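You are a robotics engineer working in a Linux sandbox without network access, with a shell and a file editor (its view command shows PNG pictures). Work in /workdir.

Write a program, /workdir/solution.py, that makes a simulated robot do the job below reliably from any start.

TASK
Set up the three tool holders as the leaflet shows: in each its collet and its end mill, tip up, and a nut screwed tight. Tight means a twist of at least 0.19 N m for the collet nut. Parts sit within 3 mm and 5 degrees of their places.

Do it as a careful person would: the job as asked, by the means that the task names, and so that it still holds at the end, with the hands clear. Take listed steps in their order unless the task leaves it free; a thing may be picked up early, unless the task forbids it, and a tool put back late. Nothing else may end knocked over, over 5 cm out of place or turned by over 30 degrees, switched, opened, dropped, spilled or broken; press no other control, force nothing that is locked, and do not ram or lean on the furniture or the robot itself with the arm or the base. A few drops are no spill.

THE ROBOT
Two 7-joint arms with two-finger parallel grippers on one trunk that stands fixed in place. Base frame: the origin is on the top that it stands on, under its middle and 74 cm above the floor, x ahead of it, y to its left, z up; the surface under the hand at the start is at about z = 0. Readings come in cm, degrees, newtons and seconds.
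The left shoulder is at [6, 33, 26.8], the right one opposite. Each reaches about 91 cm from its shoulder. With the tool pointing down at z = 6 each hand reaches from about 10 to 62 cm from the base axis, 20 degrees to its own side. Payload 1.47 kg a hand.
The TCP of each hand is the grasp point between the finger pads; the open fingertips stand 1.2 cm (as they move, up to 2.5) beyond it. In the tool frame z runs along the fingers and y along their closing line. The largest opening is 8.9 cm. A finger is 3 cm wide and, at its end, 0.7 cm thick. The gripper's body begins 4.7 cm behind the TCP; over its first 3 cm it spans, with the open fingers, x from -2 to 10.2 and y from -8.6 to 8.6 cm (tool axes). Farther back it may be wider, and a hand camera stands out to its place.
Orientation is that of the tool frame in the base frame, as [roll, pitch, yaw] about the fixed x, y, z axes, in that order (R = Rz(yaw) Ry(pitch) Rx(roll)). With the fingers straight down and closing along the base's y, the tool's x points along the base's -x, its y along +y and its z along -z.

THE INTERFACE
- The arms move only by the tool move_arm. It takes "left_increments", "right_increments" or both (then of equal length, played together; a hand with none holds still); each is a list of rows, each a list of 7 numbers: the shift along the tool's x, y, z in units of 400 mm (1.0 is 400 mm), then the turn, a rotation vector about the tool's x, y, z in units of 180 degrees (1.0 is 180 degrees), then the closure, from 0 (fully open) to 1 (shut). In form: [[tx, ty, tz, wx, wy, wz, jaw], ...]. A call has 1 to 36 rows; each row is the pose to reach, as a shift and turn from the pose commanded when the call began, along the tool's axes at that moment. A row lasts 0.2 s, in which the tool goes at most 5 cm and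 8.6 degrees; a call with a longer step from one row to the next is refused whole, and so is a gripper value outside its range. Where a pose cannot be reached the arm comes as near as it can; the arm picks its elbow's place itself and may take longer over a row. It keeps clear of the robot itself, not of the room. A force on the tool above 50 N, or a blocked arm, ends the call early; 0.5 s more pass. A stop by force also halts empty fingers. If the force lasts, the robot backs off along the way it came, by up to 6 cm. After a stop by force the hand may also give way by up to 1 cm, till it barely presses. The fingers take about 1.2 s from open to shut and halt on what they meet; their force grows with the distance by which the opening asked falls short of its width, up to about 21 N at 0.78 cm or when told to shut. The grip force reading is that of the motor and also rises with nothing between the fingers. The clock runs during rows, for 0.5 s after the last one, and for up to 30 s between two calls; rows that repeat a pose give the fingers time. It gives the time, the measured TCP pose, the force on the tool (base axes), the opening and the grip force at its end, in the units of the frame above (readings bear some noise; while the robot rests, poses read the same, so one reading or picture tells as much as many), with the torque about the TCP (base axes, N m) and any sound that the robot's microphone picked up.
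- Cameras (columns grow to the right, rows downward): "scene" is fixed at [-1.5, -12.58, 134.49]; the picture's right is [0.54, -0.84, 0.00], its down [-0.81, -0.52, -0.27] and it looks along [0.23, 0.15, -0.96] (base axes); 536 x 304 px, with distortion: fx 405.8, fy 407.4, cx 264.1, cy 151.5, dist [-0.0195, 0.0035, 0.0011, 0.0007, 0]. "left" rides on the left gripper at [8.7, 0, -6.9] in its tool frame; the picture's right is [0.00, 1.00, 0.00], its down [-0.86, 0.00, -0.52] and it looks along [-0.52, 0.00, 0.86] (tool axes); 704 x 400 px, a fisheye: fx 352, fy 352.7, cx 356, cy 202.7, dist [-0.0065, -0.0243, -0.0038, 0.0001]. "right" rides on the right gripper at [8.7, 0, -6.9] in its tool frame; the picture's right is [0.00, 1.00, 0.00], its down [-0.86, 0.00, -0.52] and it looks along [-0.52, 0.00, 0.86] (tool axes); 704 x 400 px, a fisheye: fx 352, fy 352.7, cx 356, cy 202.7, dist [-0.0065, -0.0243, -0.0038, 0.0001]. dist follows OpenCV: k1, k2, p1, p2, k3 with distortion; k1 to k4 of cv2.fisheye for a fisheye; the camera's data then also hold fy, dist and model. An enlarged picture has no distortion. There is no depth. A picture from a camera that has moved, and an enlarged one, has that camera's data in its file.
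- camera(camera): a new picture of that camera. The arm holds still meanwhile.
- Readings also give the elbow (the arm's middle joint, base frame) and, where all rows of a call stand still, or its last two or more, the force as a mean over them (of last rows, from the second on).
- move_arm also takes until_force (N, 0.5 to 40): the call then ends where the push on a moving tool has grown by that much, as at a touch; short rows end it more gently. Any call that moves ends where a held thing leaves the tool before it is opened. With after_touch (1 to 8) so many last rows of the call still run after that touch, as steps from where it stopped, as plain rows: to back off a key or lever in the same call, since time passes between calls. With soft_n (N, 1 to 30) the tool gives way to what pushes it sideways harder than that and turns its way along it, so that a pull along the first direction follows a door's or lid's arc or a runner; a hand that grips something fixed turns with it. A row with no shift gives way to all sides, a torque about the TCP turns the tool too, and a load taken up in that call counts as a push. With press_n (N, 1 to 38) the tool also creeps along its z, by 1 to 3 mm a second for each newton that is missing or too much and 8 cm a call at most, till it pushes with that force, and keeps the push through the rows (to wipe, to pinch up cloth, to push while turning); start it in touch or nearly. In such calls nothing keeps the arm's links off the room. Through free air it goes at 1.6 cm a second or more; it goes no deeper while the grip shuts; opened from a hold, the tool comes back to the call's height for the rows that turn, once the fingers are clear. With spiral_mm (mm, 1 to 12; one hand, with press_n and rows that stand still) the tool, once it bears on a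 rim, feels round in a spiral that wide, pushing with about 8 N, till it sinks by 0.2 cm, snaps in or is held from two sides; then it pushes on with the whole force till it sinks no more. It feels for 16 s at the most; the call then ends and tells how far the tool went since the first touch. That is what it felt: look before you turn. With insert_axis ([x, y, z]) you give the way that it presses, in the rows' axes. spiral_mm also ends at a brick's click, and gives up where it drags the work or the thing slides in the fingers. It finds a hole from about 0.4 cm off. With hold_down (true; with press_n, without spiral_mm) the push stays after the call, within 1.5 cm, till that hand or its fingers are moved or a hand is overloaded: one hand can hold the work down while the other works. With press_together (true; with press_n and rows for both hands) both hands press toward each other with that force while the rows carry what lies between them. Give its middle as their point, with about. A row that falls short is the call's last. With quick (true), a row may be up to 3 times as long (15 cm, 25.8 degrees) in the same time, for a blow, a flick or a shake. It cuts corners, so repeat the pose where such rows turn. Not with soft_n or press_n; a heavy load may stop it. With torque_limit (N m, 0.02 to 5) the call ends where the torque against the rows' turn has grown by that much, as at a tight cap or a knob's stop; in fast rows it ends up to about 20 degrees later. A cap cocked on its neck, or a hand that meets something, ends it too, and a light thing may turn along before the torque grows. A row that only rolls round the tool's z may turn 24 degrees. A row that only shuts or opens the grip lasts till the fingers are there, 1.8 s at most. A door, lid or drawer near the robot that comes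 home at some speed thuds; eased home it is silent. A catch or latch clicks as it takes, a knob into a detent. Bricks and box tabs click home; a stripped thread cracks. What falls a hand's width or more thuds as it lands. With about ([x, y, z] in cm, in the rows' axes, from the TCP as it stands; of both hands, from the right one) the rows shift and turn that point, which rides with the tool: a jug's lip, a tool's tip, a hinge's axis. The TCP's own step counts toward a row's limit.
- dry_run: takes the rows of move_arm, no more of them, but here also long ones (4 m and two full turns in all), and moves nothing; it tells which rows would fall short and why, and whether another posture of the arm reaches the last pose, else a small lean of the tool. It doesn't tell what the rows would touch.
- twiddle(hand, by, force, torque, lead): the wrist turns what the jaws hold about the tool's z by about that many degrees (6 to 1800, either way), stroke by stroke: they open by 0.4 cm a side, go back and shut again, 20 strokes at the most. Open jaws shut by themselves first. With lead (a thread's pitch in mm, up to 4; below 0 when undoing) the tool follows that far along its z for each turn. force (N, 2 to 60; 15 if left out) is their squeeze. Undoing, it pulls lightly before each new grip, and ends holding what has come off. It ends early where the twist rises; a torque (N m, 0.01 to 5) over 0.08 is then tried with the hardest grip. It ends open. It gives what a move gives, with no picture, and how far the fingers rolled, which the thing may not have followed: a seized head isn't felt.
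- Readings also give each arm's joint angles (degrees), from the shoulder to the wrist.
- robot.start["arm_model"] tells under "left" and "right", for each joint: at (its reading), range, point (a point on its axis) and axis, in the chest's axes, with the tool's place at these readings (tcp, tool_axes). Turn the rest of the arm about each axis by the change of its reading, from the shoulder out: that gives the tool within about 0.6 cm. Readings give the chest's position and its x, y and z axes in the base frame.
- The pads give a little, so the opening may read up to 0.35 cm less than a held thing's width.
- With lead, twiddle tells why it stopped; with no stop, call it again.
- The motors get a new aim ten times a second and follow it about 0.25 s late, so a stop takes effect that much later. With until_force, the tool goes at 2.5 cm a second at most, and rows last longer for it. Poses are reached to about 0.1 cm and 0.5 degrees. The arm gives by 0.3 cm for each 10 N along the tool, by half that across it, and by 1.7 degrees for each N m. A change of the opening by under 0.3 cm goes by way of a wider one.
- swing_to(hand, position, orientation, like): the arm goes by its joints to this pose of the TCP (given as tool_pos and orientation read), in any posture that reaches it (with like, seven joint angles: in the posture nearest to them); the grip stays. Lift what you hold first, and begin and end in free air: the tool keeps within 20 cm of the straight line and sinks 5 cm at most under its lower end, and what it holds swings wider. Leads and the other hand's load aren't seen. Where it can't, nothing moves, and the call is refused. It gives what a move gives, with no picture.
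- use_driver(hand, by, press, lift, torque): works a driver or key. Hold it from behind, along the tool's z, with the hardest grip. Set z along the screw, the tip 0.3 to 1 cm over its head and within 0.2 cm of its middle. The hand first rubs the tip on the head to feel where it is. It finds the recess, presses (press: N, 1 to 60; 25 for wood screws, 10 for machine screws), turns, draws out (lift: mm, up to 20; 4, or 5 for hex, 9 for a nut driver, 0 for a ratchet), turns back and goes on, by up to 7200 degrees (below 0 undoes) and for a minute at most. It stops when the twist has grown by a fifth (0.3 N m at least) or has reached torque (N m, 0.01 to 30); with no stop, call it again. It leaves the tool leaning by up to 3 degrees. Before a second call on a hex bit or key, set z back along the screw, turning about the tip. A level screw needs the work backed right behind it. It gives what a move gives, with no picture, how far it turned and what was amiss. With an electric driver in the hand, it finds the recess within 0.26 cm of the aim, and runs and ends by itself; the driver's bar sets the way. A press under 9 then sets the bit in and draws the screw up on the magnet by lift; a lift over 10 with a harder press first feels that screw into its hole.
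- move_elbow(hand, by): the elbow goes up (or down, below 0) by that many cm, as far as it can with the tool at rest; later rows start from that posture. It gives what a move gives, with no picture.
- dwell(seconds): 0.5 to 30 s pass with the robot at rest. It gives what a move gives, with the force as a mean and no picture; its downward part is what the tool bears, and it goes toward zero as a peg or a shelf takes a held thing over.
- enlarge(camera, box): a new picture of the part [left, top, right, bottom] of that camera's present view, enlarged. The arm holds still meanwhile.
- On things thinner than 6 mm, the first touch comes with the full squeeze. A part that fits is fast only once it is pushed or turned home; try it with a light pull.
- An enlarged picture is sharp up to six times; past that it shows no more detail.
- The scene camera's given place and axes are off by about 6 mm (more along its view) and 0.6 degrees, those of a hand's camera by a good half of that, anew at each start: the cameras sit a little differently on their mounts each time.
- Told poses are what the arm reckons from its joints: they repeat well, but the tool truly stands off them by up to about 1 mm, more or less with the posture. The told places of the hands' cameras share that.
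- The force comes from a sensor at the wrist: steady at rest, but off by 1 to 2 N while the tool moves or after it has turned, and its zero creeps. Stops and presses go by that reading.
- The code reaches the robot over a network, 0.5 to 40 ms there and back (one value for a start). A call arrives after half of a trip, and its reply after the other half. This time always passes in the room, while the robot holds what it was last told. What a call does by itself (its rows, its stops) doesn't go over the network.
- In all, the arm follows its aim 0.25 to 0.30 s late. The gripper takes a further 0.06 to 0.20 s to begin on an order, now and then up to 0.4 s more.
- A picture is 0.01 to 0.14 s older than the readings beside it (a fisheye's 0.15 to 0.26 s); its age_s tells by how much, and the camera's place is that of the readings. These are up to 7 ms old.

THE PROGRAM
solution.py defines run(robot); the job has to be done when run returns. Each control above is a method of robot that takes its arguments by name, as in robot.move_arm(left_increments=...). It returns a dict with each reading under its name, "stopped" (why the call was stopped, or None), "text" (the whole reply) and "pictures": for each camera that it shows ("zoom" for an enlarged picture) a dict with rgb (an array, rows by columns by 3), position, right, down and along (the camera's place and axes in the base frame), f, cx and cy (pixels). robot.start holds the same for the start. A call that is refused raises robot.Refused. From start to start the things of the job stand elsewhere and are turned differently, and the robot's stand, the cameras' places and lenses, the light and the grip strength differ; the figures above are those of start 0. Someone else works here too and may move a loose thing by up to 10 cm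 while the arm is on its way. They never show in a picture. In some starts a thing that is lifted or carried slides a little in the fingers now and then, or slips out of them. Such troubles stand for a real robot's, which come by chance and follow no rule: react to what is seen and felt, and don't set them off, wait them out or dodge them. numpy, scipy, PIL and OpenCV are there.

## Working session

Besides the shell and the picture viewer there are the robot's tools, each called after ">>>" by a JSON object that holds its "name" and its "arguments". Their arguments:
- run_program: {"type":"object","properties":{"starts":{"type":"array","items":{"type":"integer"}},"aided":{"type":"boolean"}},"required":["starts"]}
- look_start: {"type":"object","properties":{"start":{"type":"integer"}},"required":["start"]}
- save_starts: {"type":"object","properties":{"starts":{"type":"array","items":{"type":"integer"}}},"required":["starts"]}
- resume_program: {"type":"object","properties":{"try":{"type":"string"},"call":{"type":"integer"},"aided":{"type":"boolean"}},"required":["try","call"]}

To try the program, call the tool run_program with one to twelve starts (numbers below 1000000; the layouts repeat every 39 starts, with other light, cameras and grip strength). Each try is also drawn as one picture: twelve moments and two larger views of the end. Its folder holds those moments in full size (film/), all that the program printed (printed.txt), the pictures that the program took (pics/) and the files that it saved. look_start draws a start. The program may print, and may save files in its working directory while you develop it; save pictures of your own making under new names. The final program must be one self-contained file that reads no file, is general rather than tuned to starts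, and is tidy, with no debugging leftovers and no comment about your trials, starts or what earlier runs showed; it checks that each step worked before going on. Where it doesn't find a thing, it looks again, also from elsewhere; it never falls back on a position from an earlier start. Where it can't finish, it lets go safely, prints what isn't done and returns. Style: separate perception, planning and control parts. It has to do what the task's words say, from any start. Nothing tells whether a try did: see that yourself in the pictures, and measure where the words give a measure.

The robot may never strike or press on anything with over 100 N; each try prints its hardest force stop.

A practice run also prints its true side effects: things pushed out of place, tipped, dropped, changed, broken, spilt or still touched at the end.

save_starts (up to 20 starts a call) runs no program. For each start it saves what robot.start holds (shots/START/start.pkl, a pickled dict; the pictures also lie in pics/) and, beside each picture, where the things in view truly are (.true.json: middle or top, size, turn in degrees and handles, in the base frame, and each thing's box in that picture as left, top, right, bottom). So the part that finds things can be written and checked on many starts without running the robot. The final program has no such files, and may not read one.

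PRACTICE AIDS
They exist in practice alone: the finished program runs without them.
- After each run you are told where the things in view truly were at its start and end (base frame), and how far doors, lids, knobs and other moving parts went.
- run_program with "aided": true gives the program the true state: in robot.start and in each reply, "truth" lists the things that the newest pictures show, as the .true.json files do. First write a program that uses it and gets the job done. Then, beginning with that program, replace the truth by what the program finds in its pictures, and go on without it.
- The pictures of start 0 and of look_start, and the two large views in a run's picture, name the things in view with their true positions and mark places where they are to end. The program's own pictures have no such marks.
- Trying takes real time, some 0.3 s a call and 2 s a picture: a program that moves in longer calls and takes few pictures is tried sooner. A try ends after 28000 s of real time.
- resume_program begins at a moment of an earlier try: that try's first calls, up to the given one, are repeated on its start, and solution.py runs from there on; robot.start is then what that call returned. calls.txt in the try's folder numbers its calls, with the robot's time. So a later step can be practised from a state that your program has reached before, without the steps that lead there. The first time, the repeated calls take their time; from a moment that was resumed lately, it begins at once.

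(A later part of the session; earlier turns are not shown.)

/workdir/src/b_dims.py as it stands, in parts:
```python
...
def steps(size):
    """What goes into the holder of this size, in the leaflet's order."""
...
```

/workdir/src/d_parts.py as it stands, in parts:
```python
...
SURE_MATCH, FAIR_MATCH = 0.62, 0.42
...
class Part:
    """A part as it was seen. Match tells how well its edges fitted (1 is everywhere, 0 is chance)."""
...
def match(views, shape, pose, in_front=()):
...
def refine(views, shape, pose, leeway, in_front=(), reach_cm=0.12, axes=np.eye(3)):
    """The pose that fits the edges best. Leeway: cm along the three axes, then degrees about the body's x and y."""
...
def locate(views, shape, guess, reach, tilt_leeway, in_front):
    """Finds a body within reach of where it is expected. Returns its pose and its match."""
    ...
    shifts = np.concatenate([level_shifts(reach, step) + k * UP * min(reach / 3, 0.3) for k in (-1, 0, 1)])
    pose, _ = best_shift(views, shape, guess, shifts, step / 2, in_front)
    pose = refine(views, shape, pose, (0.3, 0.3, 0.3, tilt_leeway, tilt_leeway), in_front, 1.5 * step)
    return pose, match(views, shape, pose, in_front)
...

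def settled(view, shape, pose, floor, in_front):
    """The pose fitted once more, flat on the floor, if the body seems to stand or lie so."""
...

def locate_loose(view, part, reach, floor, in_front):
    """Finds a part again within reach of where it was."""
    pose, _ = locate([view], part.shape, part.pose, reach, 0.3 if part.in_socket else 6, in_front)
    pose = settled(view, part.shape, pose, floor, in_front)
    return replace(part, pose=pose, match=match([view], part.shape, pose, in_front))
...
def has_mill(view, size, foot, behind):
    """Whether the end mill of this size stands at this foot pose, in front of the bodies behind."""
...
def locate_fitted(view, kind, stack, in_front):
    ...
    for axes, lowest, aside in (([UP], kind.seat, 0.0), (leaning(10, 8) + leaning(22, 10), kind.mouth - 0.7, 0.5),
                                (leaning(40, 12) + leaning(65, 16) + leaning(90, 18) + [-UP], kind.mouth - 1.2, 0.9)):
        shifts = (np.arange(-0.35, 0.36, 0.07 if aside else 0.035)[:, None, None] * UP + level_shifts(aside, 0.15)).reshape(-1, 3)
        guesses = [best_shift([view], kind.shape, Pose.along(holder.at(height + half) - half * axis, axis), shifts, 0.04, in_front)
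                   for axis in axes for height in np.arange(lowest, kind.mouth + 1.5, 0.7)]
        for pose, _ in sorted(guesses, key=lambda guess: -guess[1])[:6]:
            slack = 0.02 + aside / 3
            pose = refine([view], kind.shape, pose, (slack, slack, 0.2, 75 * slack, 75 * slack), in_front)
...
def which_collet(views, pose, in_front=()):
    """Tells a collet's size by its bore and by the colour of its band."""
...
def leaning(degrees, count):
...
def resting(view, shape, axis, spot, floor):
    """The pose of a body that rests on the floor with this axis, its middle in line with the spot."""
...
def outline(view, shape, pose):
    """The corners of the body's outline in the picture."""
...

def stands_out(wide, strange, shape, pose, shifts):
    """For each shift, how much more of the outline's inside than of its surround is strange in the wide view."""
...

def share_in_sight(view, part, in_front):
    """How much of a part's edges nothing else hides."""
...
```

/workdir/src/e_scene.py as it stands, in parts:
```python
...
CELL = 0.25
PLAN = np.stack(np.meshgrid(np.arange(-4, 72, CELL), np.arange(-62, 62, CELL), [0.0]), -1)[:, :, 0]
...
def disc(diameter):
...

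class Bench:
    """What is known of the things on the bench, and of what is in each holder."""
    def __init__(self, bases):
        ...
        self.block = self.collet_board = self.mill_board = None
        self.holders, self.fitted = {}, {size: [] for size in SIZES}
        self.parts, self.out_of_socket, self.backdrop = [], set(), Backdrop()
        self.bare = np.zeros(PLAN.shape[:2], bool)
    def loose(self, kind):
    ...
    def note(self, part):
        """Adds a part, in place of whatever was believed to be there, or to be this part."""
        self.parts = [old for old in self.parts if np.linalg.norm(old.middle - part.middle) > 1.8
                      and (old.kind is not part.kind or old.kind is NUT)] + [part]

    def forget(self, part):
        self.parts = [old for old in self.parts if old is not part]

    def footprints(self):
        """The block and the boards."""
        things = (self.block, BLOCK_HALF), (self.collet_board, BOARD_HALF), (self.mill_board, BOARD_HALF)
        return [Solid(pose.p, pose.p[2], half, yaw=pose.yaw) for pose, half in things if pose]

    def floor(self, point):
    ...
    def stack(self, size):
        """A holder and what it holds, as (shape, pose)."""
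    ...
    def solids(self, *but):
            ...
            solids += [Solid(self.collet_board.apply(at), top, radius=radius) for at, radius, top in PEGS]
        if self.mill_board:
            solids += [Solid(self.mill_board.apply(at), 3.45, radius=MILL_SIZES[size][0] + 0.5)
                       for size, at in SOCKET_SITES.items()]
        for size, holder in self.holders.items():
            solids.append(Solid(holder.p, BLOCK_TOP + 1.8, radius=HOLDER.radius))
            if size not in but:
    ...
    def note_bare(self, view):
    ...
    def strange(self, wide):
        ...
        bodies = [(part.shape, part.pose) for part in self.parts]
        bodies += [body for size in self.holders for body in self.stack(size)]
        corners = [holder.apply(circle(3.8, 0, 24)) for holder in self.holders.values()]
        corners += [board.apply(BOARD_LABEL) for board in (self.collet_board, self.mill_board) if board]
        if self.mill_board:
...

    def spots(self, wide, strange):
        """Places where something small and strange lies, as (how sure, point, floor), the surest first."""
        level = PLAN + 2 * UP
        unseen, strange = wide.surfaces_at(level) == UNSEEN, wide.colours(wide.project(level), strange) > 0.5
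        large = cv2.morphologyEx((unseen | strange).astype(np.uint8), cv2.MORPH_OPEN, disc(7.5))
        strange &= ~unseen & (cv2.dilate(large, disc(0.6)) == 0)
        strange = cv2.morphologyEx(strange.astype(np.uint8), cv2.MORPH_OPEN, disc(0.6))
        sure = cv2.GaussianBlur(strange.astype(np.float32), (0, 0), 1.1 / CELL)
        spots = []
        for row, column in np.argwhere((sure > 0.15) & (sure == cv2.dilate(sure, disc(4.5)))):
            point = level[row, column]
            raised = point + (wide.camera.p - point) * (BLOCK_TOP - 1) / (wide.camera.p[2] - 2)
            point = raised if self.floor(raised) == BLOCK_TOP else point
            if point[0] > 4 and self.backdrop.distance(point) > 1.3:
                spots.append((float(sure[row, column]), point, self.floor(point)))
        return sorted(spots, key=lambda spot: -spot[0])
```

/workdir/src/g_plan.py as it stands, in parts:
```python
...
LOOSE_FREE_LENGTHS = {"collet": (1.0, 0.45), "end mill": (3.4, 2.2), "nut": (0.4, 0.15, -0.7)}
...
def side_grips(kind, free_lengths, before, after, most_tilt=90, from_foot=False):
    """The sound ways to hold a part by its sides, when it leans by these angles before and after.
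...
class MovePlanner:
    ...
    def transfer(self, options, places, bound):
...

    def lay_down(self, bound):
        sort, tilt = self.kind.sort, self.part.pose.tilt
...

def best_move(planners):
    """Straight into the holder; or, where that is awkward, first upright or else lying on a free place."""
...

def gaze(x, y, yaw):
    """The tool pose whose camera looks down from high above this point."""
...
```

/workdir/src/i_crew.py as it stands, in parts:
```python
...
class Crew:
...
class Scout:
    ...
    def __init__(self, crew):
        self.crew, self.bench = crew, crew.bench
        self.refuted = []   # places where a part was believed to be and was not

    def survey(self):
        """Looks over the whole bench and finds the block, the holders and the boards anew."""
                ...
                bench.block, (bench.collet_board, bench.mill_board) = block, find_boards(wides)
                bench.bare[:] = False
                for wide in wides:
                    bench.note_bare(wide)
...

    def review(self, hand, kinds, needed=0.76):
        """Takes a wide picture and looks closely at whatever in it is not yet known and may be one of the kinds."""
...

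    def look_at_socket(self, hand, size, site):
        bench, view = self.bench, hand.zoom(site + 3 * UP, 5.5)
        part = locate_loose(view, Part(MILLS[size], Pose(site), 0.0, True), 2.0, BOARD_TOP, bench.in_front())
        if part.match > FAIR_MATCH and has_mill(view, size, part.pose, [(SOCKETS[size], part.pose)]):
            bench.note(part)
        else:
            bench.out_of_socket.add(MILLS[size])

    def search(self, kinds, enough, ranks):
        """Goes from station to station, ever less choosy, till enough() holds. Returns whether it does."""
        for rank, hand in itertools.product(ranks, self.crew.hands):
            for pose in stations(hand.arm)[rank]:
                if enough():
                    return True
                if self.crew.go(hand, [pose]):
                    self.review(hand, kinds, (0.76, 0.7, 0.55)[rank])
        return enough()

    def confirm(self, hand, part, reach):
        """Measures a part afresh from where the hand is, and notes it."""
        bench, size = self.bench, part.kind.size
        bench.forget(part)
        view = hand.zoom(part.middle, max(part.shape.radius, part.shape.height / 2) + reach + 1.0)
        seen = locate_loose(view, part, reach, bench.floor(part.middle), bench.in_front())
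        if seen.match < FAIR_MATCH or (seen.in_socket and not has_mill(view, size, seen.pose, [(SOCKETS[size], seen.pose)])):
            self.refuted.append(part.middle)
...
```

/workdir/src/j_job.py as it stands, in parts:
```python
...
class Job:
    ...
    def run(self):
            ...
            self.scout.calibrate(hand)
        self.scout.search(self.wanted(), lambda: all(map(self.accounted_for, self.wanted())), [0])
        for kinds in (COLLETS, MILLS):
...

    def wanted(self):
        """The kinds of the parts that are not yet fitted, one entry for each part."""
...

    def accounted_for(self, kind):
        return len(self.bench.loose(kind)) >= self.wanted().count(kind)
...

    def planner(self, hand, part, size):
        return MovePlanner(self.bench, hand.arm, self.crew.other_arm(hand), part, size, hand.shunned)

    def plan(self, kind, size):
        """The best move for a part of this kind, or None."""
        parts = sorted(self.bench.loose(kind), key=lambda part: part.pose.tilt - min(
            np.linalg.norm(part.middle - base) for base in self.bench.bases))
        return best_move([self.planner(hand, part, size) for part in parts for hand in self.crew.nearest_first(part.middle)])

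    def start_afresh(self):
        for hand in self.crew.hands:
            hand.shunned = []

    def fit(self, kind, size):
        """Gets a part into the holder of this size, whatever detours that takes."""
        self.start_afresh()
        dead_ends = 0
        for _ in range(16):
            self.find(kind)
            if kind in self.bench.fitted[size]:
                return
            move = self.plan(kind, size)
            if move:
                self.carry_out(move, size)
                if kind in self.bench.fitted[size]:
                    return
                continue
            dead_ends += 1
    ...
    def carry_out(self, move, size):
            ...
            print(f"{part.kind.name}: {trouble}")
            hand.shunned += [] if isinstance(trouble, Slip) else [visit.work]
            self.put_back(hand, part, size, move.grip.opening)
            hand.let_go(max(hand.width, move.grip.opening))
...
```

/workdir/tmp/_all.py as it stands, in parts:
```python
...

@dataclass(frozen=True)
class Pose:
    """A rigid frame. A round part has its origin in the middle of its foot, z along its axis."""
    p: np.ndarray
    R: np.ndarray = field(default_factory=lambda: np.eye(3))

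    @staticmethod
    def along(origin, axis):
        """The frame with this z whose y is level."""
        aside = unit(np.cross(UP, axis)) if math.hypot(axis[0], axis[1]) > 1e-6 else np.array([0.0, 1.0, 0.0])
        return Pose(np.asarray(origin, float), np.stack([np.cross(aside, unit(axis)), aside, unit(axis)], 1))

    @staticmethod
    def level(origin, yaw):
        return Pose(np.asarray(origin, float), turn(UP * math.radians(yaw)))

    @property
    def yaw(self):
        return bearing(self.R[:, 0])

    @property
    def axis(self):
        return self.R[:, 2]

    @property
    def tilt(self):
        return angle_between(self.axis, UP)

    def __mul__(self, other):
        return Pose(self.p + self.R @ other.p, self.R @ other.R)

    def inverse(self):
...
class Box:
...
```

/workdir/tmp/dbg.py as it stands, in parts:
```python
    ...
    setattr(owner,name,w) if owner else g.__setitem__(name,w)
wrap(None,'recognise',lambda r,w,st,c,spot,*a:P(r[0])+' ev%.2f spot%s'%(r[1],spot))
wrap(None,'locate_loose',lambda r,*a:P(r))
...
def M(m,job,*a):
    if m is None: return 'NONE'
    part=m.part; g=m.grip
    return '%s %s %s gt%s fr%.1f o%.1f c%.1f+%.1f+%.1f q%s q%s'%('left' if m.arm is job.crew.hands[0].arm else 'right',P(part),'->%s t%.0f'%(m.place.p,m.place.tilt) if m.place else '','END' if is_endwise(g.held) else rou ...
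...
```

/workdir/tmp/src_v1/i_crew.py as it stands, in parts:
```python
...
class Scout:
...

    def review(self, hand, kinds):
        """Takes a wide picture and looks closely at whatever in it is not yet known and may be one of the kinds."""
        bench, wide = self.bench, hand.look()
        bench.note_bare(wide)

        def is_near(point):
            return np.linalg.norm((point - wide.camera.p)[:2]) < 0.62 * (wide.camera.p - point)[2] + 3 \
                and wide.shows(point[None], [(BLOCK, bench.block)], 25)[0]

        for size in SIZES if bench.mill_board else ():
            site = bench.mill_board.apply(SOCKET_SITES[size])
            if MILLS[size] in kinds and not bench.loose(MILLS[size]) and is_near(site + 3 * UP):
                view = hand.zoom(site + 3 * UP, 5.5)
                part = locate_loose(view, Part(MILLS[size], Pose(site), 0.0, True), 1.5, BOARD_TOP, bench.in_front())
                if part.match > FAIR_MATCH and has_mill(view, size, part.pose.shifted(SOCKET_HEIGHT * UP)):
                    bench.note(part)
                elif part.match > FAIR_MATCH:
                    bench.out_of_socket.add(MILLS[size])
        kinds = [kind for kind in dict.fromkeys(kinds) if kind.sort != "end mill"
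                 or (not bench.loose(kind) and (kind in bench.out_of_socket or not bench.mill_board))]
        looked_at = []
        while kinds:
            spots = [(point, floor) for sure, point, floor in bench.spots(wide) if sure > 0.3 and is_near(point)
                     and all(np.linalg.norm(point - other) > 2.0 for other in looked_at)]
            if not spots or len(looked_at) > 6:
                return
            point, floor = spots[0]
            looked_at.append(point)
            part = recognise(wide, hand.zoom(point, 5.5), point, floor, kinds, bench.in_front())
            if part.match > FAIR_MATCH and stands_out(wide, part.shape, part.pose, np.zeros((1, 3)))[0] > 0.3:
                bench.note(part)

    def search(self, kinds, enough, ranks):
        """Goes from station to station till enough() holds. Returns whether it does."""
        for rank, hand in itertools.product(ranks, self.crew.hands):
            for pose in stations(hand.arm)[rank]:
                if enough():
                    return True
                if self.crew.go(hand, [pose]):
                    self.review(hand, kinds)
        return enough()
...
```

```bash
cd /workdir && python tmp/seg.py 021_start11 344 450 'recog|loose|plan|PRINT|has_mill' | head -24; echo; python tmp/seg.py 021_start5 760 860 'DROP|TRUTH|PRINT|RESULT|plan|recog|survey' | head; python tmp/seg.py 021_start5 0 60 survey; echo; python tmp/seg.py 021_start10 0 3000 'DROP.*large mill|DROP.*large end|TRUTH large end|PRINT large end' | head -12
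```

```text
 344.6 PRINT medium mill: it has slipped out of the fingers 
 347.9 loose v083 medium mill [34.8 -23.9 4.9] t0.0 m0.37 | true medium mill d=[-3.2 -0.2 2.2] t112 
 347.9 recognise v084 1.9s medium mill [37.4 -23.8 1.4 ] t90.0 m0.66 | true medium mill d=[-0.6 -0.1 -1.3 ] t112 ev1.01 spot[38.2 -23.7 2. ] 
 347.9 plan v084 6.1s right medium mill [37.4 -23.8 1.4 ] t90.0 m0.66 | true medium mill d=[-0.6 -0.1 -1.3 ] t112 ->[53. -28.6 0.6 ] t90 gt-105 fr2.0 o2.8 c1.8+2.6+1.7 
 359.6 loose v085 medium mill [37.3 -23.8 1.4 ] t90.0 m0.61 | true medium mill d=[-0.6 -0.1 -1.3 ] t112 
 362.5 loose v087 medium mill [36.7 -24.1 1.4 ] t90.0 m0.50 | true medium mill d=[-1.2 -0.4 -1.3 ] t112 
 362.5 PRINT medium mill: it lies otherwise than planned for 
 366.0 plan v088 6.4s right medium mill [36.7 -24.1 1.4 ] t90.0 m0.50 | true medium mill d=[-1.2 -0.4 -1.3 ] t112 ->[53. -28.6 0.6 ] t90 gtEND fr4.2 o8.9 c2.5+1.9+1.2 
 377.8 loose v089 medium mill [36.9 -23.2 1.4 ] t90.0 m0.45 | true medium mill d=[-1.0 0.4 -1.3 ] t112 
 380.8 loose v091 medium mill [36.5 -22.7 1.4 ] t90.0 m0.41 | true medium mill d=[-1.4 0.9 -1.3 ] t112 
 380.8 PRINT medium mill: it is not seen where it was 
 384.3 loose v093 0.2s medium mill [34. -24.5 4.9] t0.0 m0.40 | true medium mill d=[-4. -0.8 2.2] t112 
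 384.3 recognise v094 0.8s medium mill [38.1 -24.3 4.9] t15.9 m0.83 | true medium mill d=[0.1 -0.6 2.2] t112 ev1.07 spot[38. -23.5 2. ] 
 384.3 recognise v095 1.9s medium mill [38.1 -24.2 4.5] t30.0 m0.71 | true medium mill d=[0.1 -0.5 1.8] t112 ev0.86 spot[40.5 -23.2 2. ] 
 384.3 recognise v096 2.0s medium mill [52.2 -29.2 3.7 ] t33.4 m0.56 | true large mill d=[11.3 -1.7 -1.7 ] t0 ev0.68 spot[52.2 -28.7 2. ] 
 384.3 plan v096 7.6s left medium mill [38.1 -24.2 4.5] t30.0 m0.71 | true medium mill d=[0.1 -0.5 1.8] t112 gt-30 fr4.7 o2.8 c0.8+1.4+1.0 
 410.2 loose v097 medium mill [37.9 -24.4 4.8] t31.2 m0.35 | true medium mill d=[-0.0 -0.7 2.1] t112 
 410.2 PRINT medium mill: it is not seen where it was 
 411.1 loose v099 0.2s medium mill [34.0 -24.5 5.3] t0.0 m0.43 | true medium mill d=[-3.9 -0.8 2.6] t112 
 411.1 has_mill v099 False 1.2 
 411.1 recognise v100 2.1s medium mill [41.7 -23.7 4.9] t166.3 m0.75 | true large mill d=[0.8 3.7 -0.4] t0 ev1.14 spot[38.7 -23.7 2. ] 
 411.1 recognise v101 2.1s medium mill [54.3 -17.6 3.9] t18.2 m0.63 | true large mill d=[13.4 9.8 -1.4] t0 ev0.88 spot[54.2 -17. 2. ] 
 411.1 plan v101 6.5s right medium mill [54.3 -17.6 3.9] t18.2 m0.63 | true large mill d=[13.4 9.8 -1.4] t0 gt10 fr4.7 o2.8 c0.7+1.3+1.0 
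 434.1 loose v102 medium mill [54.8 -16.2 3.6] t17.9 m0.17 | true large mill d=[13.9 11.2 -1.7] t0 

 768.6 RESULT ok nut 100s 
 768.6 plan v156 0.3s left nut [44.2 41.6 1.1] t0.0 m0.83 | true collet nut d=[0.1 -0.1 0.0] t0 gt0 fr0.8 o6.6 c0.5+0.8+0.9 
 788.6 DROP holder nut from [15.58 6.79 22.46] 
 795.0 PRINT nut: it has slipped out of the fingers 
 797.9 recognise v161 1.8s nut [4.0 -0.3 2.2] t54.3 m0.27 | true medium collet d=[-11.5 -7.1 -10.1] t0 ev0.42 spot[5.2 -0.5 2. ] 
 797.9 recognise v162 1.7s nut [17.0 8.8 9.9] t94.7 m0.30 | true medium collet d=[1.4 2.0 -2.4] t0 ev0.34 spot[16.6 11.7 8.4 ] 
 797.9 recognise v163 1.8s nut [12.3 12.3 2.4] t86.1 m0.55 | true medium collet d=[-3.2 5.5 -9.9] t0 ev0.34 spot[11. 13.7 2. ] 
 813.6 RESULT ok nut 45s 
 813.6 plan v165 6.6s NONE 
 829.7 recognise v168 0.3s nut [48.6 -10.5 0.3] t179.7 m0.81 | true collet nut d=[0.3 -0.2 -0.7] t180 ev1.31 spot[49. -10.7 2. ] 
 34.1 survey v011 7.1s block [20.32 5.08 7.4 ] 73 boards [(array([33.6 , 29.87, 0.8 ]), 1), (array([33.38, -19.38, 0.8 ]), 0)] holders {'large': array([26.85, 11.89, 7.4 ]), '

1293.6 DROP swing large mill from [40.9 -9.2 21.6] 
1295.5 TRUTH large mill now [53.2 -4.9 0.8] t 90 before [array([40.9, -22.5, 5.4])] 
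1300.3 PRINT large mill: it has slipped out of the fingers 
1373.8 PRINT large mill: it is not seen where it was 
1411.5 PRINT large mill: the fingers stand at 0.0 cm 
1449.9 PRINT large mill: it is not seen where it was 
1537.9 PRINT large mill: it is not seen where it was 
1592.7 PRINT large mill: it is not seen where it was 
1632.9 PRINT large mill: it is not seen where it was 
1690.0 PRINT large mill: the fingers stand at 0.0 cm 
1731.8 PRINT large mill: it is not seen where it was 
1876.6 PRINT large mill: it is not seen where it was 
```

```bash
cd /workdir && python tmp/v.py runs/021_start11 84 85 94 95 100 101 && cp tmp/o.png tmp/o1.png && python tmp/seg.py 021_start10 1300 1420 'recog|review|plan' | head -14; python tmp/seg.py 021_start5 813 860 'recog|review|plan|loose' | head -14;  python tmp/seg.py 021_start5 0 200 'recog.*nut' | head -14
```

```text
1301.8 review right [39. -3. 29.] v316 
1313.6 review left [30. 1. 30.] v318 
1316.1 review left [30. 15. 30.] v319 
1317.2 recognise v320 2.0s nut [21.8 24.0 1.6] t9.7 m0.37 | true small collet d=[0.3 -0.1 -0.2] t116 ev0.42 spot[22.2 24.2 2. ] 
1321.0 review left [30. 29. 30.] v321 
1322.1 recognise v322 2.3s nut [21.8 23.9 2.4] t90.0 m0.29 | true small collet d=[0.3 -0.2 0.5] t116 ev0.59 spot[22. 24.2 2. ] 
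1326.3 review left [30. 43. 30.] v323 
1327.4 recognise v324 2.2s nut [53.5 43.3 2.5] t53.6 m0.31 | true collet nut d=[6.0 25.3 1.4] t0 ev0.49 spot[52.2 41.7 2. ] 
1332.5 review right [30. -1. 30.] v325 
1335.1 review right [30. -15. 30.] v326 
1338.0 review right [30. -29. 30.] v328 
1339.1 recognise v330 2.3s large mill [11.1 -36. 4.6 ] t15.6 m0.37 | true small mill d=[-15.7 -19.5 -0. ] t0 ev0.52 spot[12.2 -36.7 2. ] 
1339.1 recognise v331 2.4s large mill [50.4 -23.6 4.2] t30.8 m0.44 | true large mill d=[-2.8 -18.7 3.4] t90 ev0.60 spot[52. -23.2 2. ] 
1346.8 review right [30. -43. 30.] v332 
 813.6 plan v165 6.6s NONE 
 828.6 review left [30. 1. 30.] v167 
 829.7 recognise v168 0.3s nut [48.6 -10.5 0.3] t179.7 m0.81 | true collet nut d=[0.3 -0.2 -0.7] t180 ev1.31 spot[49. -10.7 2. ] 
 829.7 plan v168 6.7s NONE 
 845.6 review left [30. 1. 30.] v170 
 846.7 recognise v171 0.3s nut [48.6 -10.5 0.3] t179.7 m0.81 | true collet nut d=[0.3 -0.2 -0.7] t180 ev1.31 spot[49. -10.7 2. ] 
 846.7 plan v171 6.6s NONE 
 79.8 recognise v019 0.7s nut [44.9 14.2 1.1] t0.0 m0.88 | true collet nut d=[0.0 -0.0 0.0] t0 ev1.38 spot[44.5 13.5 2. ] 
 79.8 recognise v020 0.6s nut [43.8 4.3 1.1] t0.0 m0.88 | true collet nut d=[0.0 -0.0 0.0] t0 ev1.38 spot[43.5 4. 2. ] 
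 87.8 recognise v024 0.5s nut [44.2 41.6 1.1] t0.0 m0.83 | true collet nut d=[0.1 -0.1 0.0] t0 ev1.32 spot[43.7 41. 2. ] 
```

View /workdir/tmp/o1.png

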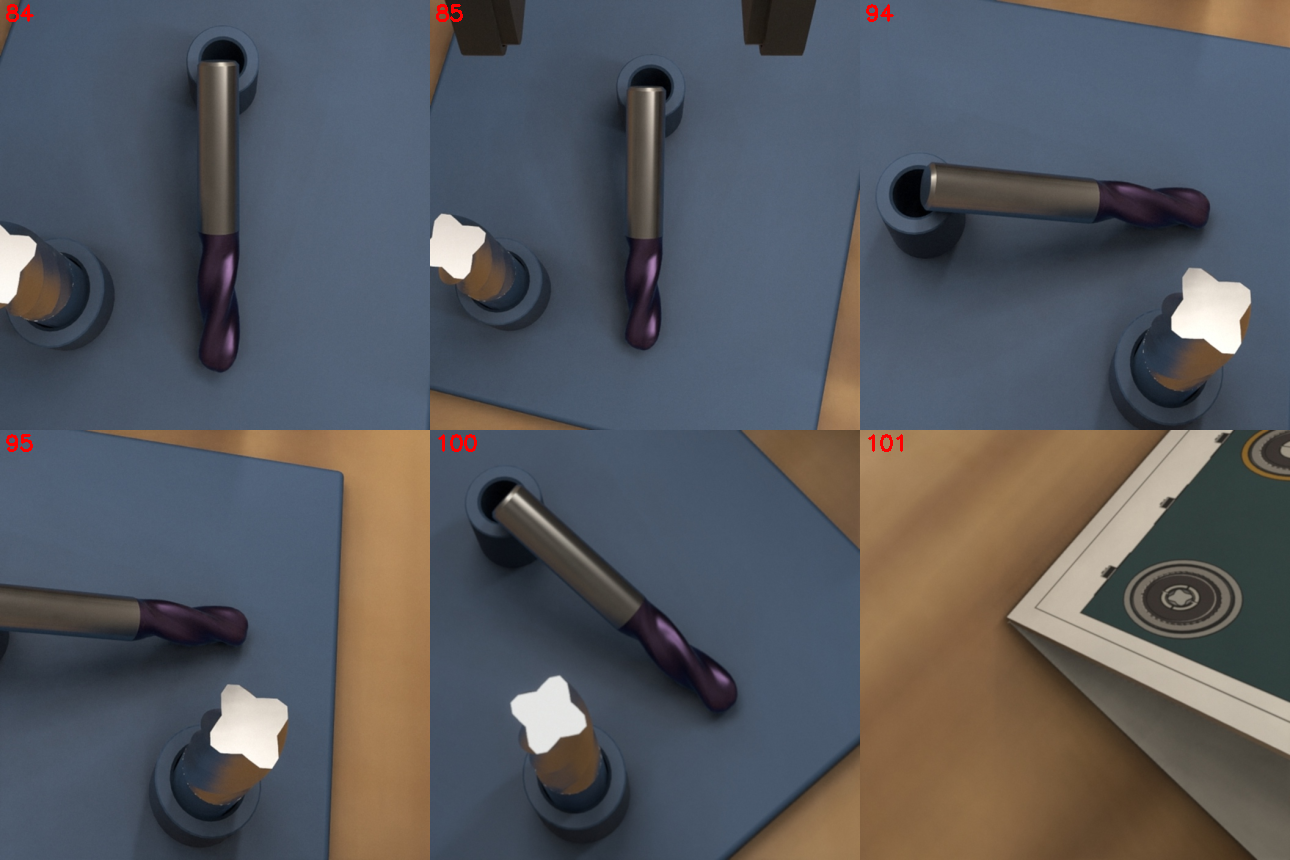

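```bash
cd /workdir && rm -rf tmp/src_v2 && cp -r src tmp/src_v2 && cat > tmp/e1.py <<'EOF'
exec(open('/workdir/tmp/ed.py').read())
edit('/workdir/src/d_parts.py',[
(('def settled(','def locate_loose('),'''def settled(views, shape, pose, floor, in_front):
    """The pose fitted once more, flat on the floor, if the body seems to stand or lie so."""
    lowest, lies = pose.p[2] + shape.span(pose.axis)[0], abs(pose.tilt - 90) < 5
    floor = 0.0 if floor == BOARD_TOP and lowest < floor / 2 and not lies else floor
    if not -1.5 < lowest - floor < (0.6 if lies else 0.35) or not (lies or abs(pose.axis[2]) > 0.999):
        return pose
    axis = unit(pose.axis * ([1, 1, 0] if lies else UP))
    flat = refine(views, shape, resting(views[0], shape, axis, pose.at(shape.height / 2), floor),
                  (0.2, 0.2, 0.02, 5.0 if lies else 0.1, 0.1), in_front)
    return flat if match(views, shape, flat, in_front) > match(views, shape, pose, in_front) - 0.08 else pose


'''),
('pose = settled(view, part.shape, pose, floor, in_front)','pose = settled([view], part.shape, pose, floor, in_front)'),
('''    pose, _ = locate([view], part.shape, part.pose, reach, 0.3 if part.in_socket else 6, in_front)''',
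'''    tilt_leeway = 0.3 if part.in_socket else 2 if part.kind.sort == "end mill" else 6
    pose, _ = locate([view], part.shape, part.pose, reach, tilt_leeway, in_front)'''),
('kind.mouth - 1.2, 0.9)):','kind.mouth - 1.2, 1.6)):'),
('''        shifts = (np.arange(-0.35, 0.36, 0.07 if aside else 0.035)[:, None, None] * UP + level_shifts(aside, 0.15)).reshape(-1, 3)
''','''        step = 0.035 + aside / 14
        shifts = (np.arange(-0.35, 0.36, step)[:, None, None] * UP + level_shifts(aside, 1.5 * step)).reshape(-1, 3)
'''),
('shifts, 0.04, in_front)\n                   for axis in axes for height','shifts, step / 2, in_front)\n                   for axis in axes for height'),
('slack = 0.02 + aside / 3','slack = 0.02 + min(aside, 1.0) / 3'),
(('def stands_out(','def share_in_sight('),'''@dataclass(frozen=True)
class Glimpse:
    """A close view of a spot, with the wide view from the same place and the pixels that are strange in that."""
    close: View
    wide: View
    strange: np.ndarray

    def stands_out(self, shape, pose, shifts):
        """For each shift, how much more of the outline's inside than of its surround is strange."""
        wide, corners = self.wide, outline(self.wide, shape, pose)
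        ring = np.r_[corners, corners[:1]]
        length = np.r_[0, np.cumsum(np.linalg.norm(np.diff(ring, axis=0), axis=1))]
        ring = np.stack([np.interp(np.linspace(0, length[-1], 28, endpoint=False), length, v) for v in ring.T], 1)
        outward = unit(np.roll(ring, -1, 0) - np.roll(ring, 1, 0))[:, ::-1] * [1, -1] * wide.scale(pose.p)
        outward *= np.sign((outward * (ring - ring.mean(0))).sum())
        middle = pose.at(shape.height / 2)
        moves = (wide.project(middle + shifts) - wide.project(middle))[:, None]
        inside, outside = (wide.colours(ring + k * outward + moves, self.strange).mean(1)
                           for k in (-0.4 * min(1, shape.radius), 0.5))
        return inside - outside

    def evidence(self, part, in_front):
        """How much speaks for the part being there; 1 is ample."""
        shape, pose = part.shape, part.pose
        points = pose.apply(shape.edges(pose.inverse().apply(self.close.camera.p), 0.3)[0])
        in_sight = self.close.shows(points, in_front).sum() / max(len(points), 1)
        return match([self.close], shape, pose, in_front) * min(1.0, in_sight / 0.7) \\
            + 0.5 * self.stands_out(shape, pose, np.zeros((1, 3)))[0]


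'''),
(('def share_in_sight(',None),'''STANDING = [[UP, -UP], leaning(15, 8)]
ANY_WAY = STANDING + [leaning(90, 24) + leaning(32, 10) + leaning(50, 14) + leaning(163, 8),
                      leaning(72, 22) + leaning(108, 22) + leaning(126, 14)]


def recognise(glimpses, spot, floor, kinds, tiers, in_front):
    """The part of one of the kinds that best explains the glimpses of a spot, and the evidence for it.

    Tiers are the lists of axes to try, one after the other.
    """
    views, best, best_evidence = [glimpse.close for glimpse in glimpses], None, -1.0
    unlike = list({kind.size * (kind.sort != "collet") + kind.sort: kind for kind in kinds}.values())
    for axes in tiers:
        guesses = []
        for kind, axis in itertools.product(kinds if len(axes) == 2 else unlike, axes):
            shifts = level_shifts(max(2.4, 0.4 * kind.shape.height), 0.13 * len(views) ** 0.5)
            pose = resting(views[0], kind.shape, axis, spot, floor)
            worth = search_shifts(views, kind.shape, pose, shifts, 0.07 * len(views), in_front) \\
                + 0.5 * np.mean([glimpse.stands_out(kind.shape, pose, shifts) for glimpse in glimpses], axis=0)
            guesses.append((worth.max(), kind, pose.shifted(shifts[worth.argmax()])))
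        for _, kind, pose in sorted(guesses, key=lambda guess: -guess[0])[:5]:
            pose = refine(views, kind.shape, pose, (0.5, 0.5, 0.4, 12, 12), in_front, 0.25 * len(views))
            kind = which_collet(views, pose, in_front) if kind.sort == "collet" else kind
            pose = refine(views, kind.shape, pose, (0.3, 0.3, 0.4, 6, 6), in_front)
            pose = settled(views, kind.shape, pose, floor, in_front)
            part = Part(kind, pose, match(views, kind.shape, pose, in_front))
            each = [glimpse.evidence(part, in_front) for glimpse in glimpses]
            evidence = (min(each) + np.mean(each)) / 2
            if evidence > best_evidence:
                best, best_evidence = part, evidence
        if best_evidence > 1.0:
            break
    return best, best_evidence
'''),
])
edit('/workdir/src/e_scene.py',[
('self.holders, self.fitted = {}, {size: [] for size in SIZES}','self.holders, self.sockets, self.fitted = {}, {}, {size: [] for size in SIZES}'),
('''                      and (old.kind is not part.kind or old.kind is NUT)] + [part]
''','''                      and (old.kind is not part.kind or old.kind is NUT)] + [part]
        if part.in_socket:
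            self.sockets[part.kind.size] = part.pose.p

    def place_sockets(self):
        """Puts the sockets at their sites on the board, except those that were measured near there."""
        for size, site in SOCKET_SITES.items() if self.mill_board else ():
            if not is_among(self.mill_board.apply(site), self.sockets.values()):
                self.sockets[size] = self.mill_board.apply(site)
'''),
('''        if self.mill_board:
            solids += [Solid(self.mill_board.apply(at), 3.45, radius=MILL_SIZES[size][0] + 0.5)
                       for size, at in SOCKET_SITES.items()]
''','''        solids += [Solid(at, 3.45, radius=SOCKETS[size].radius) for size, at in self.sockets.items()]
'''),
('''        if self.mill_board:
            corners += [self.mill_board.apply(site + np.r_[circle(SOCKETS[size].radius, 0, 12),
                                                           circle(SOCKETS[size].radius, SOCKET_HEIGHT, 12)])
                        for size, site in SOCKET_SITES.items()]
''',''),
('''        bodies += [body for size in self.holders for body in self.stack(size)]
        corners =''','''        bodies += [body for size in self.holders for body in self.stack(size)]
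        bodies += [(SOCKETS[size], Pose(at)) for size, at in self.sockets.items()]
        corners ='''),
(('    def spots(',None),'''    def spots(self, wide, strange):
        """The places where something small and strange lies, the surest first."""
        level = PLAN + 2 * UP
        unseen, strange = wide.surfaces_at(level) == UNSEEN, wide.colours(wide.project(level), strange) > 0.5
        large = cv2.morphologyEx((unseen | strange).astype(np.uint8), cv2.MORPH_OPEN, disc(7.5))
        strange &= ~unseen & (cv2.dilate(large, disc(0.6)) == 0)
        strange = cv2.morphologyEx(strange.astype(np.uint8), cv2.MORPH_OPEN, disc(0.6))
        sure = cv2.GaussianBlur(strange.astype(np.float32), (0, 0), 1.1 / CELL)
        spots = []
        for row, column in np.argwhere((sure > 0.15) & (sure == cv2.dilate(sure, disc(4.5)))):
            point = level[row, column]
            raised = point + (wide.camera.p - point) * (BLOCK_TOP - 1) / (wide.camera.p[2] - 2)
            point = raised if self.floor(raised) == BLOCK_TOP else point
            if point[0] > 4 and min(np.linalg.norm(point - foot) for foot in [np.zeros(3), *self.bases]) > 8:
                spots.append(Spot(point, float(sure[row, column]), float(self.backdrop.distance(point))))
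        return sorted(spots, key=lambda spot: -spot.sure)
'''),
('''class Bench:''','''@dataclass(frozen=True)
class Spot:
    """A place where something strange shows: how surely so, and how far from the backdrop."""
    point: np.ndarray
    sure: float
    margin: float


class Bench:'''),
])
edit('/workdir/src/i_crew.py',[
('''        self.refuted = []   # places where a part was believed to be and was not
''','''        self.refuted = []              # places where a part was believed to be and was not
        self.last_seen = np.zeros(3)   # where the search for a lost part begins
'''),
('''                bench.bare[:] = False
''','''                bench.place_sockets()
                bench.bare[:] = False
'''),
(('    def review(','    def look_at_socket('),'''    def review(self, hand, kinds):
        """Takes a wide picture and notes the parts of these kinds that plainly stand there. Returns the other spots."""
        bench, wide = self.bench, hand.look()
        bench.note_bare(wide)

        def is_near(point):
            return np.linalg.norm((point - wide.camera.p)[:2]) < 0.62 * (wide.camera.p - point)[2] + 3 \\
                and wide.shows(point[None], [(BLOCK, bench.block)], 25)[0]

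        for size, site in list(bench.sockets.items()):
            if MILLS[size] in kinds and not bench.loose(MILLS[size]) and is_near(site + 3 * UP):
                self.look_at_socket(hand, size, site)
        kinds, looked_at = [kind for kind in dict.fromkeys(kinds) if kind.sort != "end mill"], []
        while True:
            strange = bench.strange(wide)
            spots = [spot for spot in bench.spots(wide, strange) if is_near(spot.point)]
            point = next((spot.point for spot in spots
                          if spot.sure > 0.3 and spot.margin > 1.3 and not is_among(spot.point, looked_at)), None)
            if point is None or not kinds or len(looked_at) > 6:
                return spots
            looked_at.append(point)
            self.identify([Glimpse(hand.zoom(point, 5.5), wide, strange)], point, kinds, STANDING, 0.9)

    def identify(self, glimpses, point, kinds, tiers, needed):
        bench = self.bench
        part, evidence = recognise(glimpses, point, bench.floor(point), kinds, tiers, bench.in_front())
        if evidence > needed + 0.2 * is_among(part.middle, self.refuted):
            bench.note(part)

    def scrutinise(self, point, kinds, needed):
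        """Looks at a spot from two sides, for a part of one of the kinds that lies there in any way."""
        bench, glimpses, bearings = self.bench, [], []
        rim, in_front = point + circle(1.5, -1.0, 8), bench.in_front()

        def hidden(angle):
            eye = gaze(*(point + 8 * heading(angle))[:2], 0).apply(CAMERA_MOUNT.p)
            return sum(body.hides(at.inverse().apply(rim), at.inverse().apply(eye)).mean() for body, at in in_front)

        for hand, angle in itertools.product(self.crew.nearest_first(point), sorted(range(0, 360, 45), key=hidden)):
            if all(heading(angle) @ heading(other) < 0.1 for other in bearings):
                x, y, _ = point + 8 * heading(angle)
                if self.crew.go(hand, [gaze(x, y, angle + by) for by in (180, 135, 225, 90, 270)]):
                    wide = hand.look()
                    glimpses.append(Glimpse(hand.zoom(point, 6.5), wide, bench.strange(wide)))
                    bearings.append(angle)
            if len(glimpses) == 2:
                self.identify(glimpses, point, kinds, ANY_WAY, needed)
                return

'''),
(('    def look_at_socket(','    def confirm('),'''    def look_at_socket(self, hand, size, site):
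        bench, view = self.bench, hand.zoom(site + 3 * UP, 5.5)
        part = locate_loose(view, Part(MILLS[size], Pose(site), 0.0, True), 2.0, BOARD_TOP, bench.in_front())
        if part.match > FAIR_MATCH and has_mill(view, size, part.pose, [(SOCKETS[size], part.pose)]):
            bench.note(part)

    def search(self, kinds, missing, ranks):
        """Goes from station to station, ever less choosy, till missing() names no more kinds.

        Parts of any of the kinds are noted on the way. Returns whether none is missing.
        """
        for rank in ranks:
            (margin, needed), tried = ((3.0, 0.76), (1.3, 0.7), (-1.5, 0.6))[rank], []
            for hand in self.crew.nearest_first(self.last_seen):
                for pose in sorted(stations(hand.arm)[rank], key=lambda pose: np.linalg.norm(pose.p - self.last_seen)):
                    if not missing():
                        return True
                    for spot in self.review(hand, kinds) if self.crew.go(hand, [pose]) else ():
                        sought = [kind for kind in missing() if spot.sure > 0.3 or kind.sort == "end mill"]
                        if sought and spot.margin > margin and not is_among(spot.point, tried):
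                            tried.append(spot.point)
                            self.scrutinise(spot.point, sought, needed)
        return not missing()

'''),
])
edit('/workdir/src/e_scene.py',[('self.parts, self.out_of_socket, self.backdrop = [], set(), Backdrop()','self.parts, self.backdrop = [], Backdrop()')])
EOF
python tmp/e1.py; grep -n "SOCKET_HEIGHT" src/*.py; sed -n 1,80p tmp/t26.py
```

```text
src/b_dims.py:162:FLUTES_BEGIN, SOCKET_HEIGHT = 4.7, 2.63
# random drops: can the planner get the part home?
a=sys.argv if 'sys' in dir() else None
import sys; args=sys.argv[1:]; sys.argv=sys.argv[:1]
exec(open('/workdir/tmp/t12.py').read())
rng=np.random.default_rng(int(args[0])); res=[]
for n in range(int(args[1])):
    s=int(rng.integers(39)); B=bench(s); size=SIZES[rng.integers(3)]; j=rng.integers(3); k=steps(size)[j]
    if not B.loose(k): continue
    for z in SIZES:
        B.fitted[z]=steps(z)[:j+(SIZES.index(z)<SIZES.index(size))]
    old=B.loose(k)[0]; B.forget(old)
    for z in SIZES:
        for f in B.fitted[z]:
            if B.loose(f): B.forget(B.loose(f)[0])
    sh=k.shape
    for t in range(500):
        mid=old.middle+(B.holders[size].p-old.middle)*rng.uniform(0,1)**1.5+rng.normal(0,5,3); mid[2]=0
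        tilt=90 if j==1 else rng.choice([90,90,90,0,180] if j==0 else [0,180,180,90])
        ax=heading(rng.uniform(0,360))*math.sin(math.radians(tilt))+UP*math.cos(math.radians(tilt))
        p=Pose.along(mid-ax*sh.height/2,ax); p=p.shifted(UP*(B.floor(mid)-p.p[2]-sh.span(ax)[0]))
        pts=p.apply(np.concatenate([circle(sh.radius,z,12) for z in np.linspace(.1,sh.height-.1,6)]))
        if Room(B.solids(),B.backdrop,[(b,b+20*UP,5) for b in B.bases]).distance(pts[None]).min()>-.02 and mid[0]>3: break
    part=Part(k,p,1); B.parts.append(part); out=[]; t0=time.time(); ok=False
    gap=Room([x for x in B.solids(part) if x.top>B.floor(mid)+1],B.backdrop,[]).distance(pts[None]).min()
    for step in range(4):
        m=mv(B,[part],size)
        if m is None: out.append('NONE'); break
        B.forget(part); out.append(S(m)+(' END' if is_endwise(m.grip.held) else ''))
        if not m.place: ok=True; break
        part=Part(k,m.place,1); B.parts.append(part)
    res.append((ok,len(out)))
    if not ok or len(out)>2: print(s,k.name,p.at(sh.height/2).round(1),'ax',ax.round(1),'gap%.1f'%gap,'%.0fs'%(time.time()-t0),' | '.join(out),flush=True)
print(len(res),sum(r[0] for r in res),np.bincount([r[1] for r in res]))
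```

```bash
cd /workdir && cat > tmp/e2.py <<'EOF'
exec(open('/workdir/tmp/ed.py').read())
edit('/workdir/src/b_dims.py',[('FLUTES_BEGIN, SOCKET_HEIGHT = 4.7, 2.63','FLUTES_BEGIN = 4.7')])
edit('/workdir/src/e_scene.py',[('self.parts, self.backdrop = [], Backdrop()','self.parts, self.out_of_socket, self.backdrop = [], set(), Backdrop()')])
edit('/workdir/src/i_crew.py',[
('''            bench.note(part)

    def search(''','''            bench.note(part)
        else:
            bench.out_of_socket.add(MILLS[size])

    def search('''),
('''                        sought = [kind for kind in missing() if spot.sure > 0.3 or kind.sort == "end mill"]
''','''                        sought = [kind for kind in missing() if (rank or kind in self.bench.out_of_socket
                                                                 if kind.sort == "end mill" else spot.sure > 0.3)]
'''),
])
edit('/workdir/src/g_plan.py',[
('''    def lay_down(self, bound):''','''    def stand_on_head(self, bound):
        sort, height = self.kind.sort, self.kind.shape.height
        options = side_grips(self.kind, LOOSE_FREE_LENGTHS[sort], self.part.pose.tilt, 180, from_foot=True)
        return self.transfer(options, [Pose.along(place.at(height), -UP) for place in self.upright_places()], bound)

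    def lay_down(self, bound):'''),
(('def best_move(','def gaze('),'''def cheapest(planners, way, bound):
    best = None
    for planner in planners:
        best = way(planner, best.cost - 0.3 if best else bound) or best
        if best and best.cost < 3.5:
            break
    return best


def best_detour(planners):
    """A move to a free place: upright if that can be done, else lying, else upside down."""
    ways = (MovePlanner.stand_up, 9.0), (MovePlanner.lay_down, 11.0), (MovePlanner.stand_on_head, 11.0)
    return next(filter(None, (cheapest(planners, way, bound) for way, bound in ways)), None)


def best_move(planners):
    """Straight into the holder; or, where that is awkward, first to a free place."""
    move = cheapest(planners, MovePlanner.straight, 10.0)
    if move and move.cost > 6.0:
        return cheapest(planners, MovePlanner.stand_up, move.cost - 1.5) or move
    return move or best_detour(planners)


'''),
])
edit('/workdir/src/j_job.py',[
(('        self.scout.search(self.wanted(), lambda: all','    def wanted('),'''        self.scout.search(self.wanted(), self.missing, [0])
        for step in range(3):
            turns = list(SIZES)
            for size in turns:
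                try:
                    self.fit(steps(size)[step], size)
                    if steps(size)[step] is NUT:
                        self.tighten(size)
                except Stuck:
                    if turns.count(size) > 1 or turns[-1] == size:
                        raise
                    turns.append(size)

'''),
(('    def accounted_for(','    def planner('),'''    def missing(self):
        """The kinds of the wanted parts whose place is not known."""
        wanted = self.wanted()
        return [kind for kind in dict.fromkeys(wanted) if len(self.bench.loose(kind)) < wanted.count(kind)]

    def find(self, kind):
        """Looks for the parts of this kind whose place is not known: in the holders, then all over the bench."""
        def missing():
            return [other for other in self.missing() if other is kind]
        if missing():
            self.scout.inspect(kind)
        if not self.scout.search(self.wanted(), missing, [0, 1]):
            self.scout.survey()
            if not self.scout.search(self.wanted(), missing, [2, 0]) and not self.bench.loose(kind):
                raise Stuck(f"the {kind.name} is not found")

'''),
(('    def plan(self','    def start_afresh('),'''    def plan(self, kind, size):
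        """The best move for a part of this kind or, if there is none, one that takes a part beside it away; or None."""
        def planners(parts):
            return [self.planner(hand, part, size) for part in parts for hand in self.crew.nearest_first(part.middle)]

        parts = sorted(self.bench.loose(kind), key=lambda part: part.pose.tilt - min(
            np.linalg.norm(part.middle - base) for base in self.bench.bases))
        beside = [other for other in self.bench.parts if other.kind.sort != "end mill"
                  and any(0 < np.linalg.norm(other.middle - part.middle) < 7 for part in parts)]
        return best_move(planners(parts)) or best_detour(planners(beside))

'''),
('''        for _ in range(16):
            self.find(kind)
            if kind in self.bench.fitted[size]:
                return
''','''        for _ in range(16):
            if kind not in self.bench.fitted[size]:
                self.find(kind)
            if kind in self.bench.fitted[size]:
                return
'''),
('''                self.carry_out(move, size)
                if kind in self.bench.fitted[size]:
                    return
                continue''','''                self.carry_out(move, size)
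                continue'''),
('''            hand.shunned += [] if isinstance(trouble, Slip) else [visit.work]
''','''            self.scout.last_seen = (part.middle + hand.pose.p) / 2
            hand.shunned += [] if isinstance(trouble, Slip) else [visit.work]
'''),
])
edit('/workdir/tmp/dbg.py',[
("wrap(None,'recognise',lambda r,w,st,c,spot,*a:P(r[0])+' ev%.2f spot%s'%(r[1],spot))","wrap(None,'recognise',lambda r,g,spot,*a:P(r[0])+' ev%.2f spot%s x%d'%(r[1],spot,len(g)))"),
("    if m is None: return 'NONE'\n","""    if m is None:
        B=job.bench; T=lambda p:p and (p.p,p.R)
        pickle.dump(dict(block=T(B.block),cb=T(B.collet_board),mb=T(B.mill_board),holders={k:T(v) for k,v in B.holders.items()},sockets=B.sockets,fitted={k:len(v) for k,v in B.fitted.items()},parts=[(p.kind.name,T(p.pose),p.in_socket) for p in B.parts],bare=B.bare,backdrop=(B.backdrop.y,B.backdrop.front),ask=(a[0].name,a[1])),open('none%d.pkl'%STATE['t'],'wb'))
        return 'NONE'
"""),
])
EOF
python tmp/e2.py; sh build.sh; cat tmp/t12.py; cat tmp/t20.py | head -40
```

```text
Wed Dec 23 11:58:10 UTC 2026
exec(open('/workdir/tmp/lib.py').read()); exec(open('/workdir/tmp/simbench.py').read())
import time
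st=start(0); A={k:Arm(st,k) for k in('left','right')}
W={k:Pathfinder(a,Room([],Backdrop(),[]),hand_points(8.88)).posture([stations(a)[0][-1]]) for k,a in A.items()}
O={'left':A['right'].bulk(W['right']),'right':A['left'].bulk(W['left'])}
def S(m):
    g=m.grip; k=m.part.kind
    return f"{'L' if m.arm is A['left'] else 'R'} {k.name[:8]} ({m.part.middle[0]:.0f},{m.part.middle[1]:.0f}) t{m.part.pose.tilt:.0f} {'->%.0f '%m.place.tilt if m.place else ''}gt{math.degrees(math.asin(-g.held.axis[0])):.0f} fr{free_length(k,g.held):.1f} o{g.opening-2*k.shape.radius:.1f} c{g.cost:.1f}+{m.pick.cost:.1f}+{m.put.cost:.1f}"
def bench(s):
    B=true_bench(s)
    B.bare=(B.backdrop.distance(PLAN)>0)&(PLAN[...,0]>0)&(np.abs(PLAN[...,1])<55)
    for so in B.solids(): B.bare&=so.outside(PLAN)>0
    return B
def mv(B,parts,size): return best_move([MovePlanner(B,A[h],O[h],p,size,[]) for p in parts for h in sorted(A,key=lambda h:np.linalg.norm(A[h].shoulder-p.middle))])
if __name__=='__main__' and len(sys.argv)>1:
  for s in map(int,sys.argv[1:]):
    B=bench(s); t0=time.time(); out=[]
    for k,size in [(K[z],z) for K in (COLLETS,MILLS) for z in SIZES]+[(NUT,z) for z in SIZES]:
        for step in range(3):
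            if not B.loose(k): break
            m=mv(B,B.loose(k),size)
            if m is None: out.append(f'{k.name} NONE'); break
            B.forget(m.part)
            if m.cost>4.2 or m.place or step: out.append(S(m))
            if not m.place: break
            B.parts.append(Part(k,m.place,1))
        B.fitted[size].append(k)
    if out: print(s,'%.0fs'%(time.time()-t0),' | '.join(out),flush=True)
exec(open('/workdir/tmp/lib.py').read())
import re
def cases(d):
    B=Bench([np.array([6,33.,0]),np.array([6,-33.,0])]); fits=[]; B.backdrop=Backdrop(front=(53.,53.))
    for l in open(d+'/log.txt'):
        if ' survey ' in l:
            n=[float(x) for x in re.findall(r'-?\d+\.?\d*',l[l.index('block'):])]
            if len(n)<21: continue
            B.block=Pose.level(n[:3],n[3]); B.collet_board=Pose.level(n[4:7],n[7]); B.mill_board=Pose.level(n[8:11],n[11])
            B.holders={k:Pose(np.array(n[12+3*i:15+3*i])) for i,k in enumerate(re.findall(r"'(\w+)'",l))}
        m=re.search(r' fit (.*) (\w+)$',l)
        if m:
            if fits: B.fitted[fits[-1][1]].append(fits[-1][0])
            fits.append((KINDS[m[1]],m[2]))
        m=re.search(r'recognise v(\d+) .*spot\[(.*)\]',l)
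        if m:
            k=int(m[1]); close=jload(f'{d}/v{k:03d}')
            while True:
                k-=1; wide=jload(f'{d}/v{k:03d}')
                if wide.lens.bend is not None: break
            yield B,wide,close,np.array(m[2].split(),float)
if __name__=='__main__':
  out=[]
  for d in sys.argv[2:]:
    for B,wide,close,spot in cases(d):
        st=B.strange(wide); sp=[s for s in B.spots(wide,st) if np.linalg.norm(s[1]-spot)<2.5 and s[0]>.3]
        T=[t for t in close.truth if 'centre' in t and t['name'].endswith(('collet','nut','mill'))]; t=min(T,key=lambda t:np.linalg.norm(spot-t['centre']))
        real=np.linalg.norm(spot-t['centre'])<3 and t['centre'][2]<11 and 'mill' not in t['name']
        if not sp: out.append((close.name,real,None)); continue
        part,ev=recognise(wide,st,close,sp[0][1],sp[0][2],[*COLLETS.values(),NUT],B.in_front())
        t=min(T,key=lambda t:np.linalg.norm(part.middle-t['centre']))
        out.append((close.name,real,ev,part.match,part.kind.name,part.middle,part.pose.tilt,t['name'],part.middle-t['centre'],t['tilt']))
  pickle.dump(out,open(sys.argv[1],'wb'))
```

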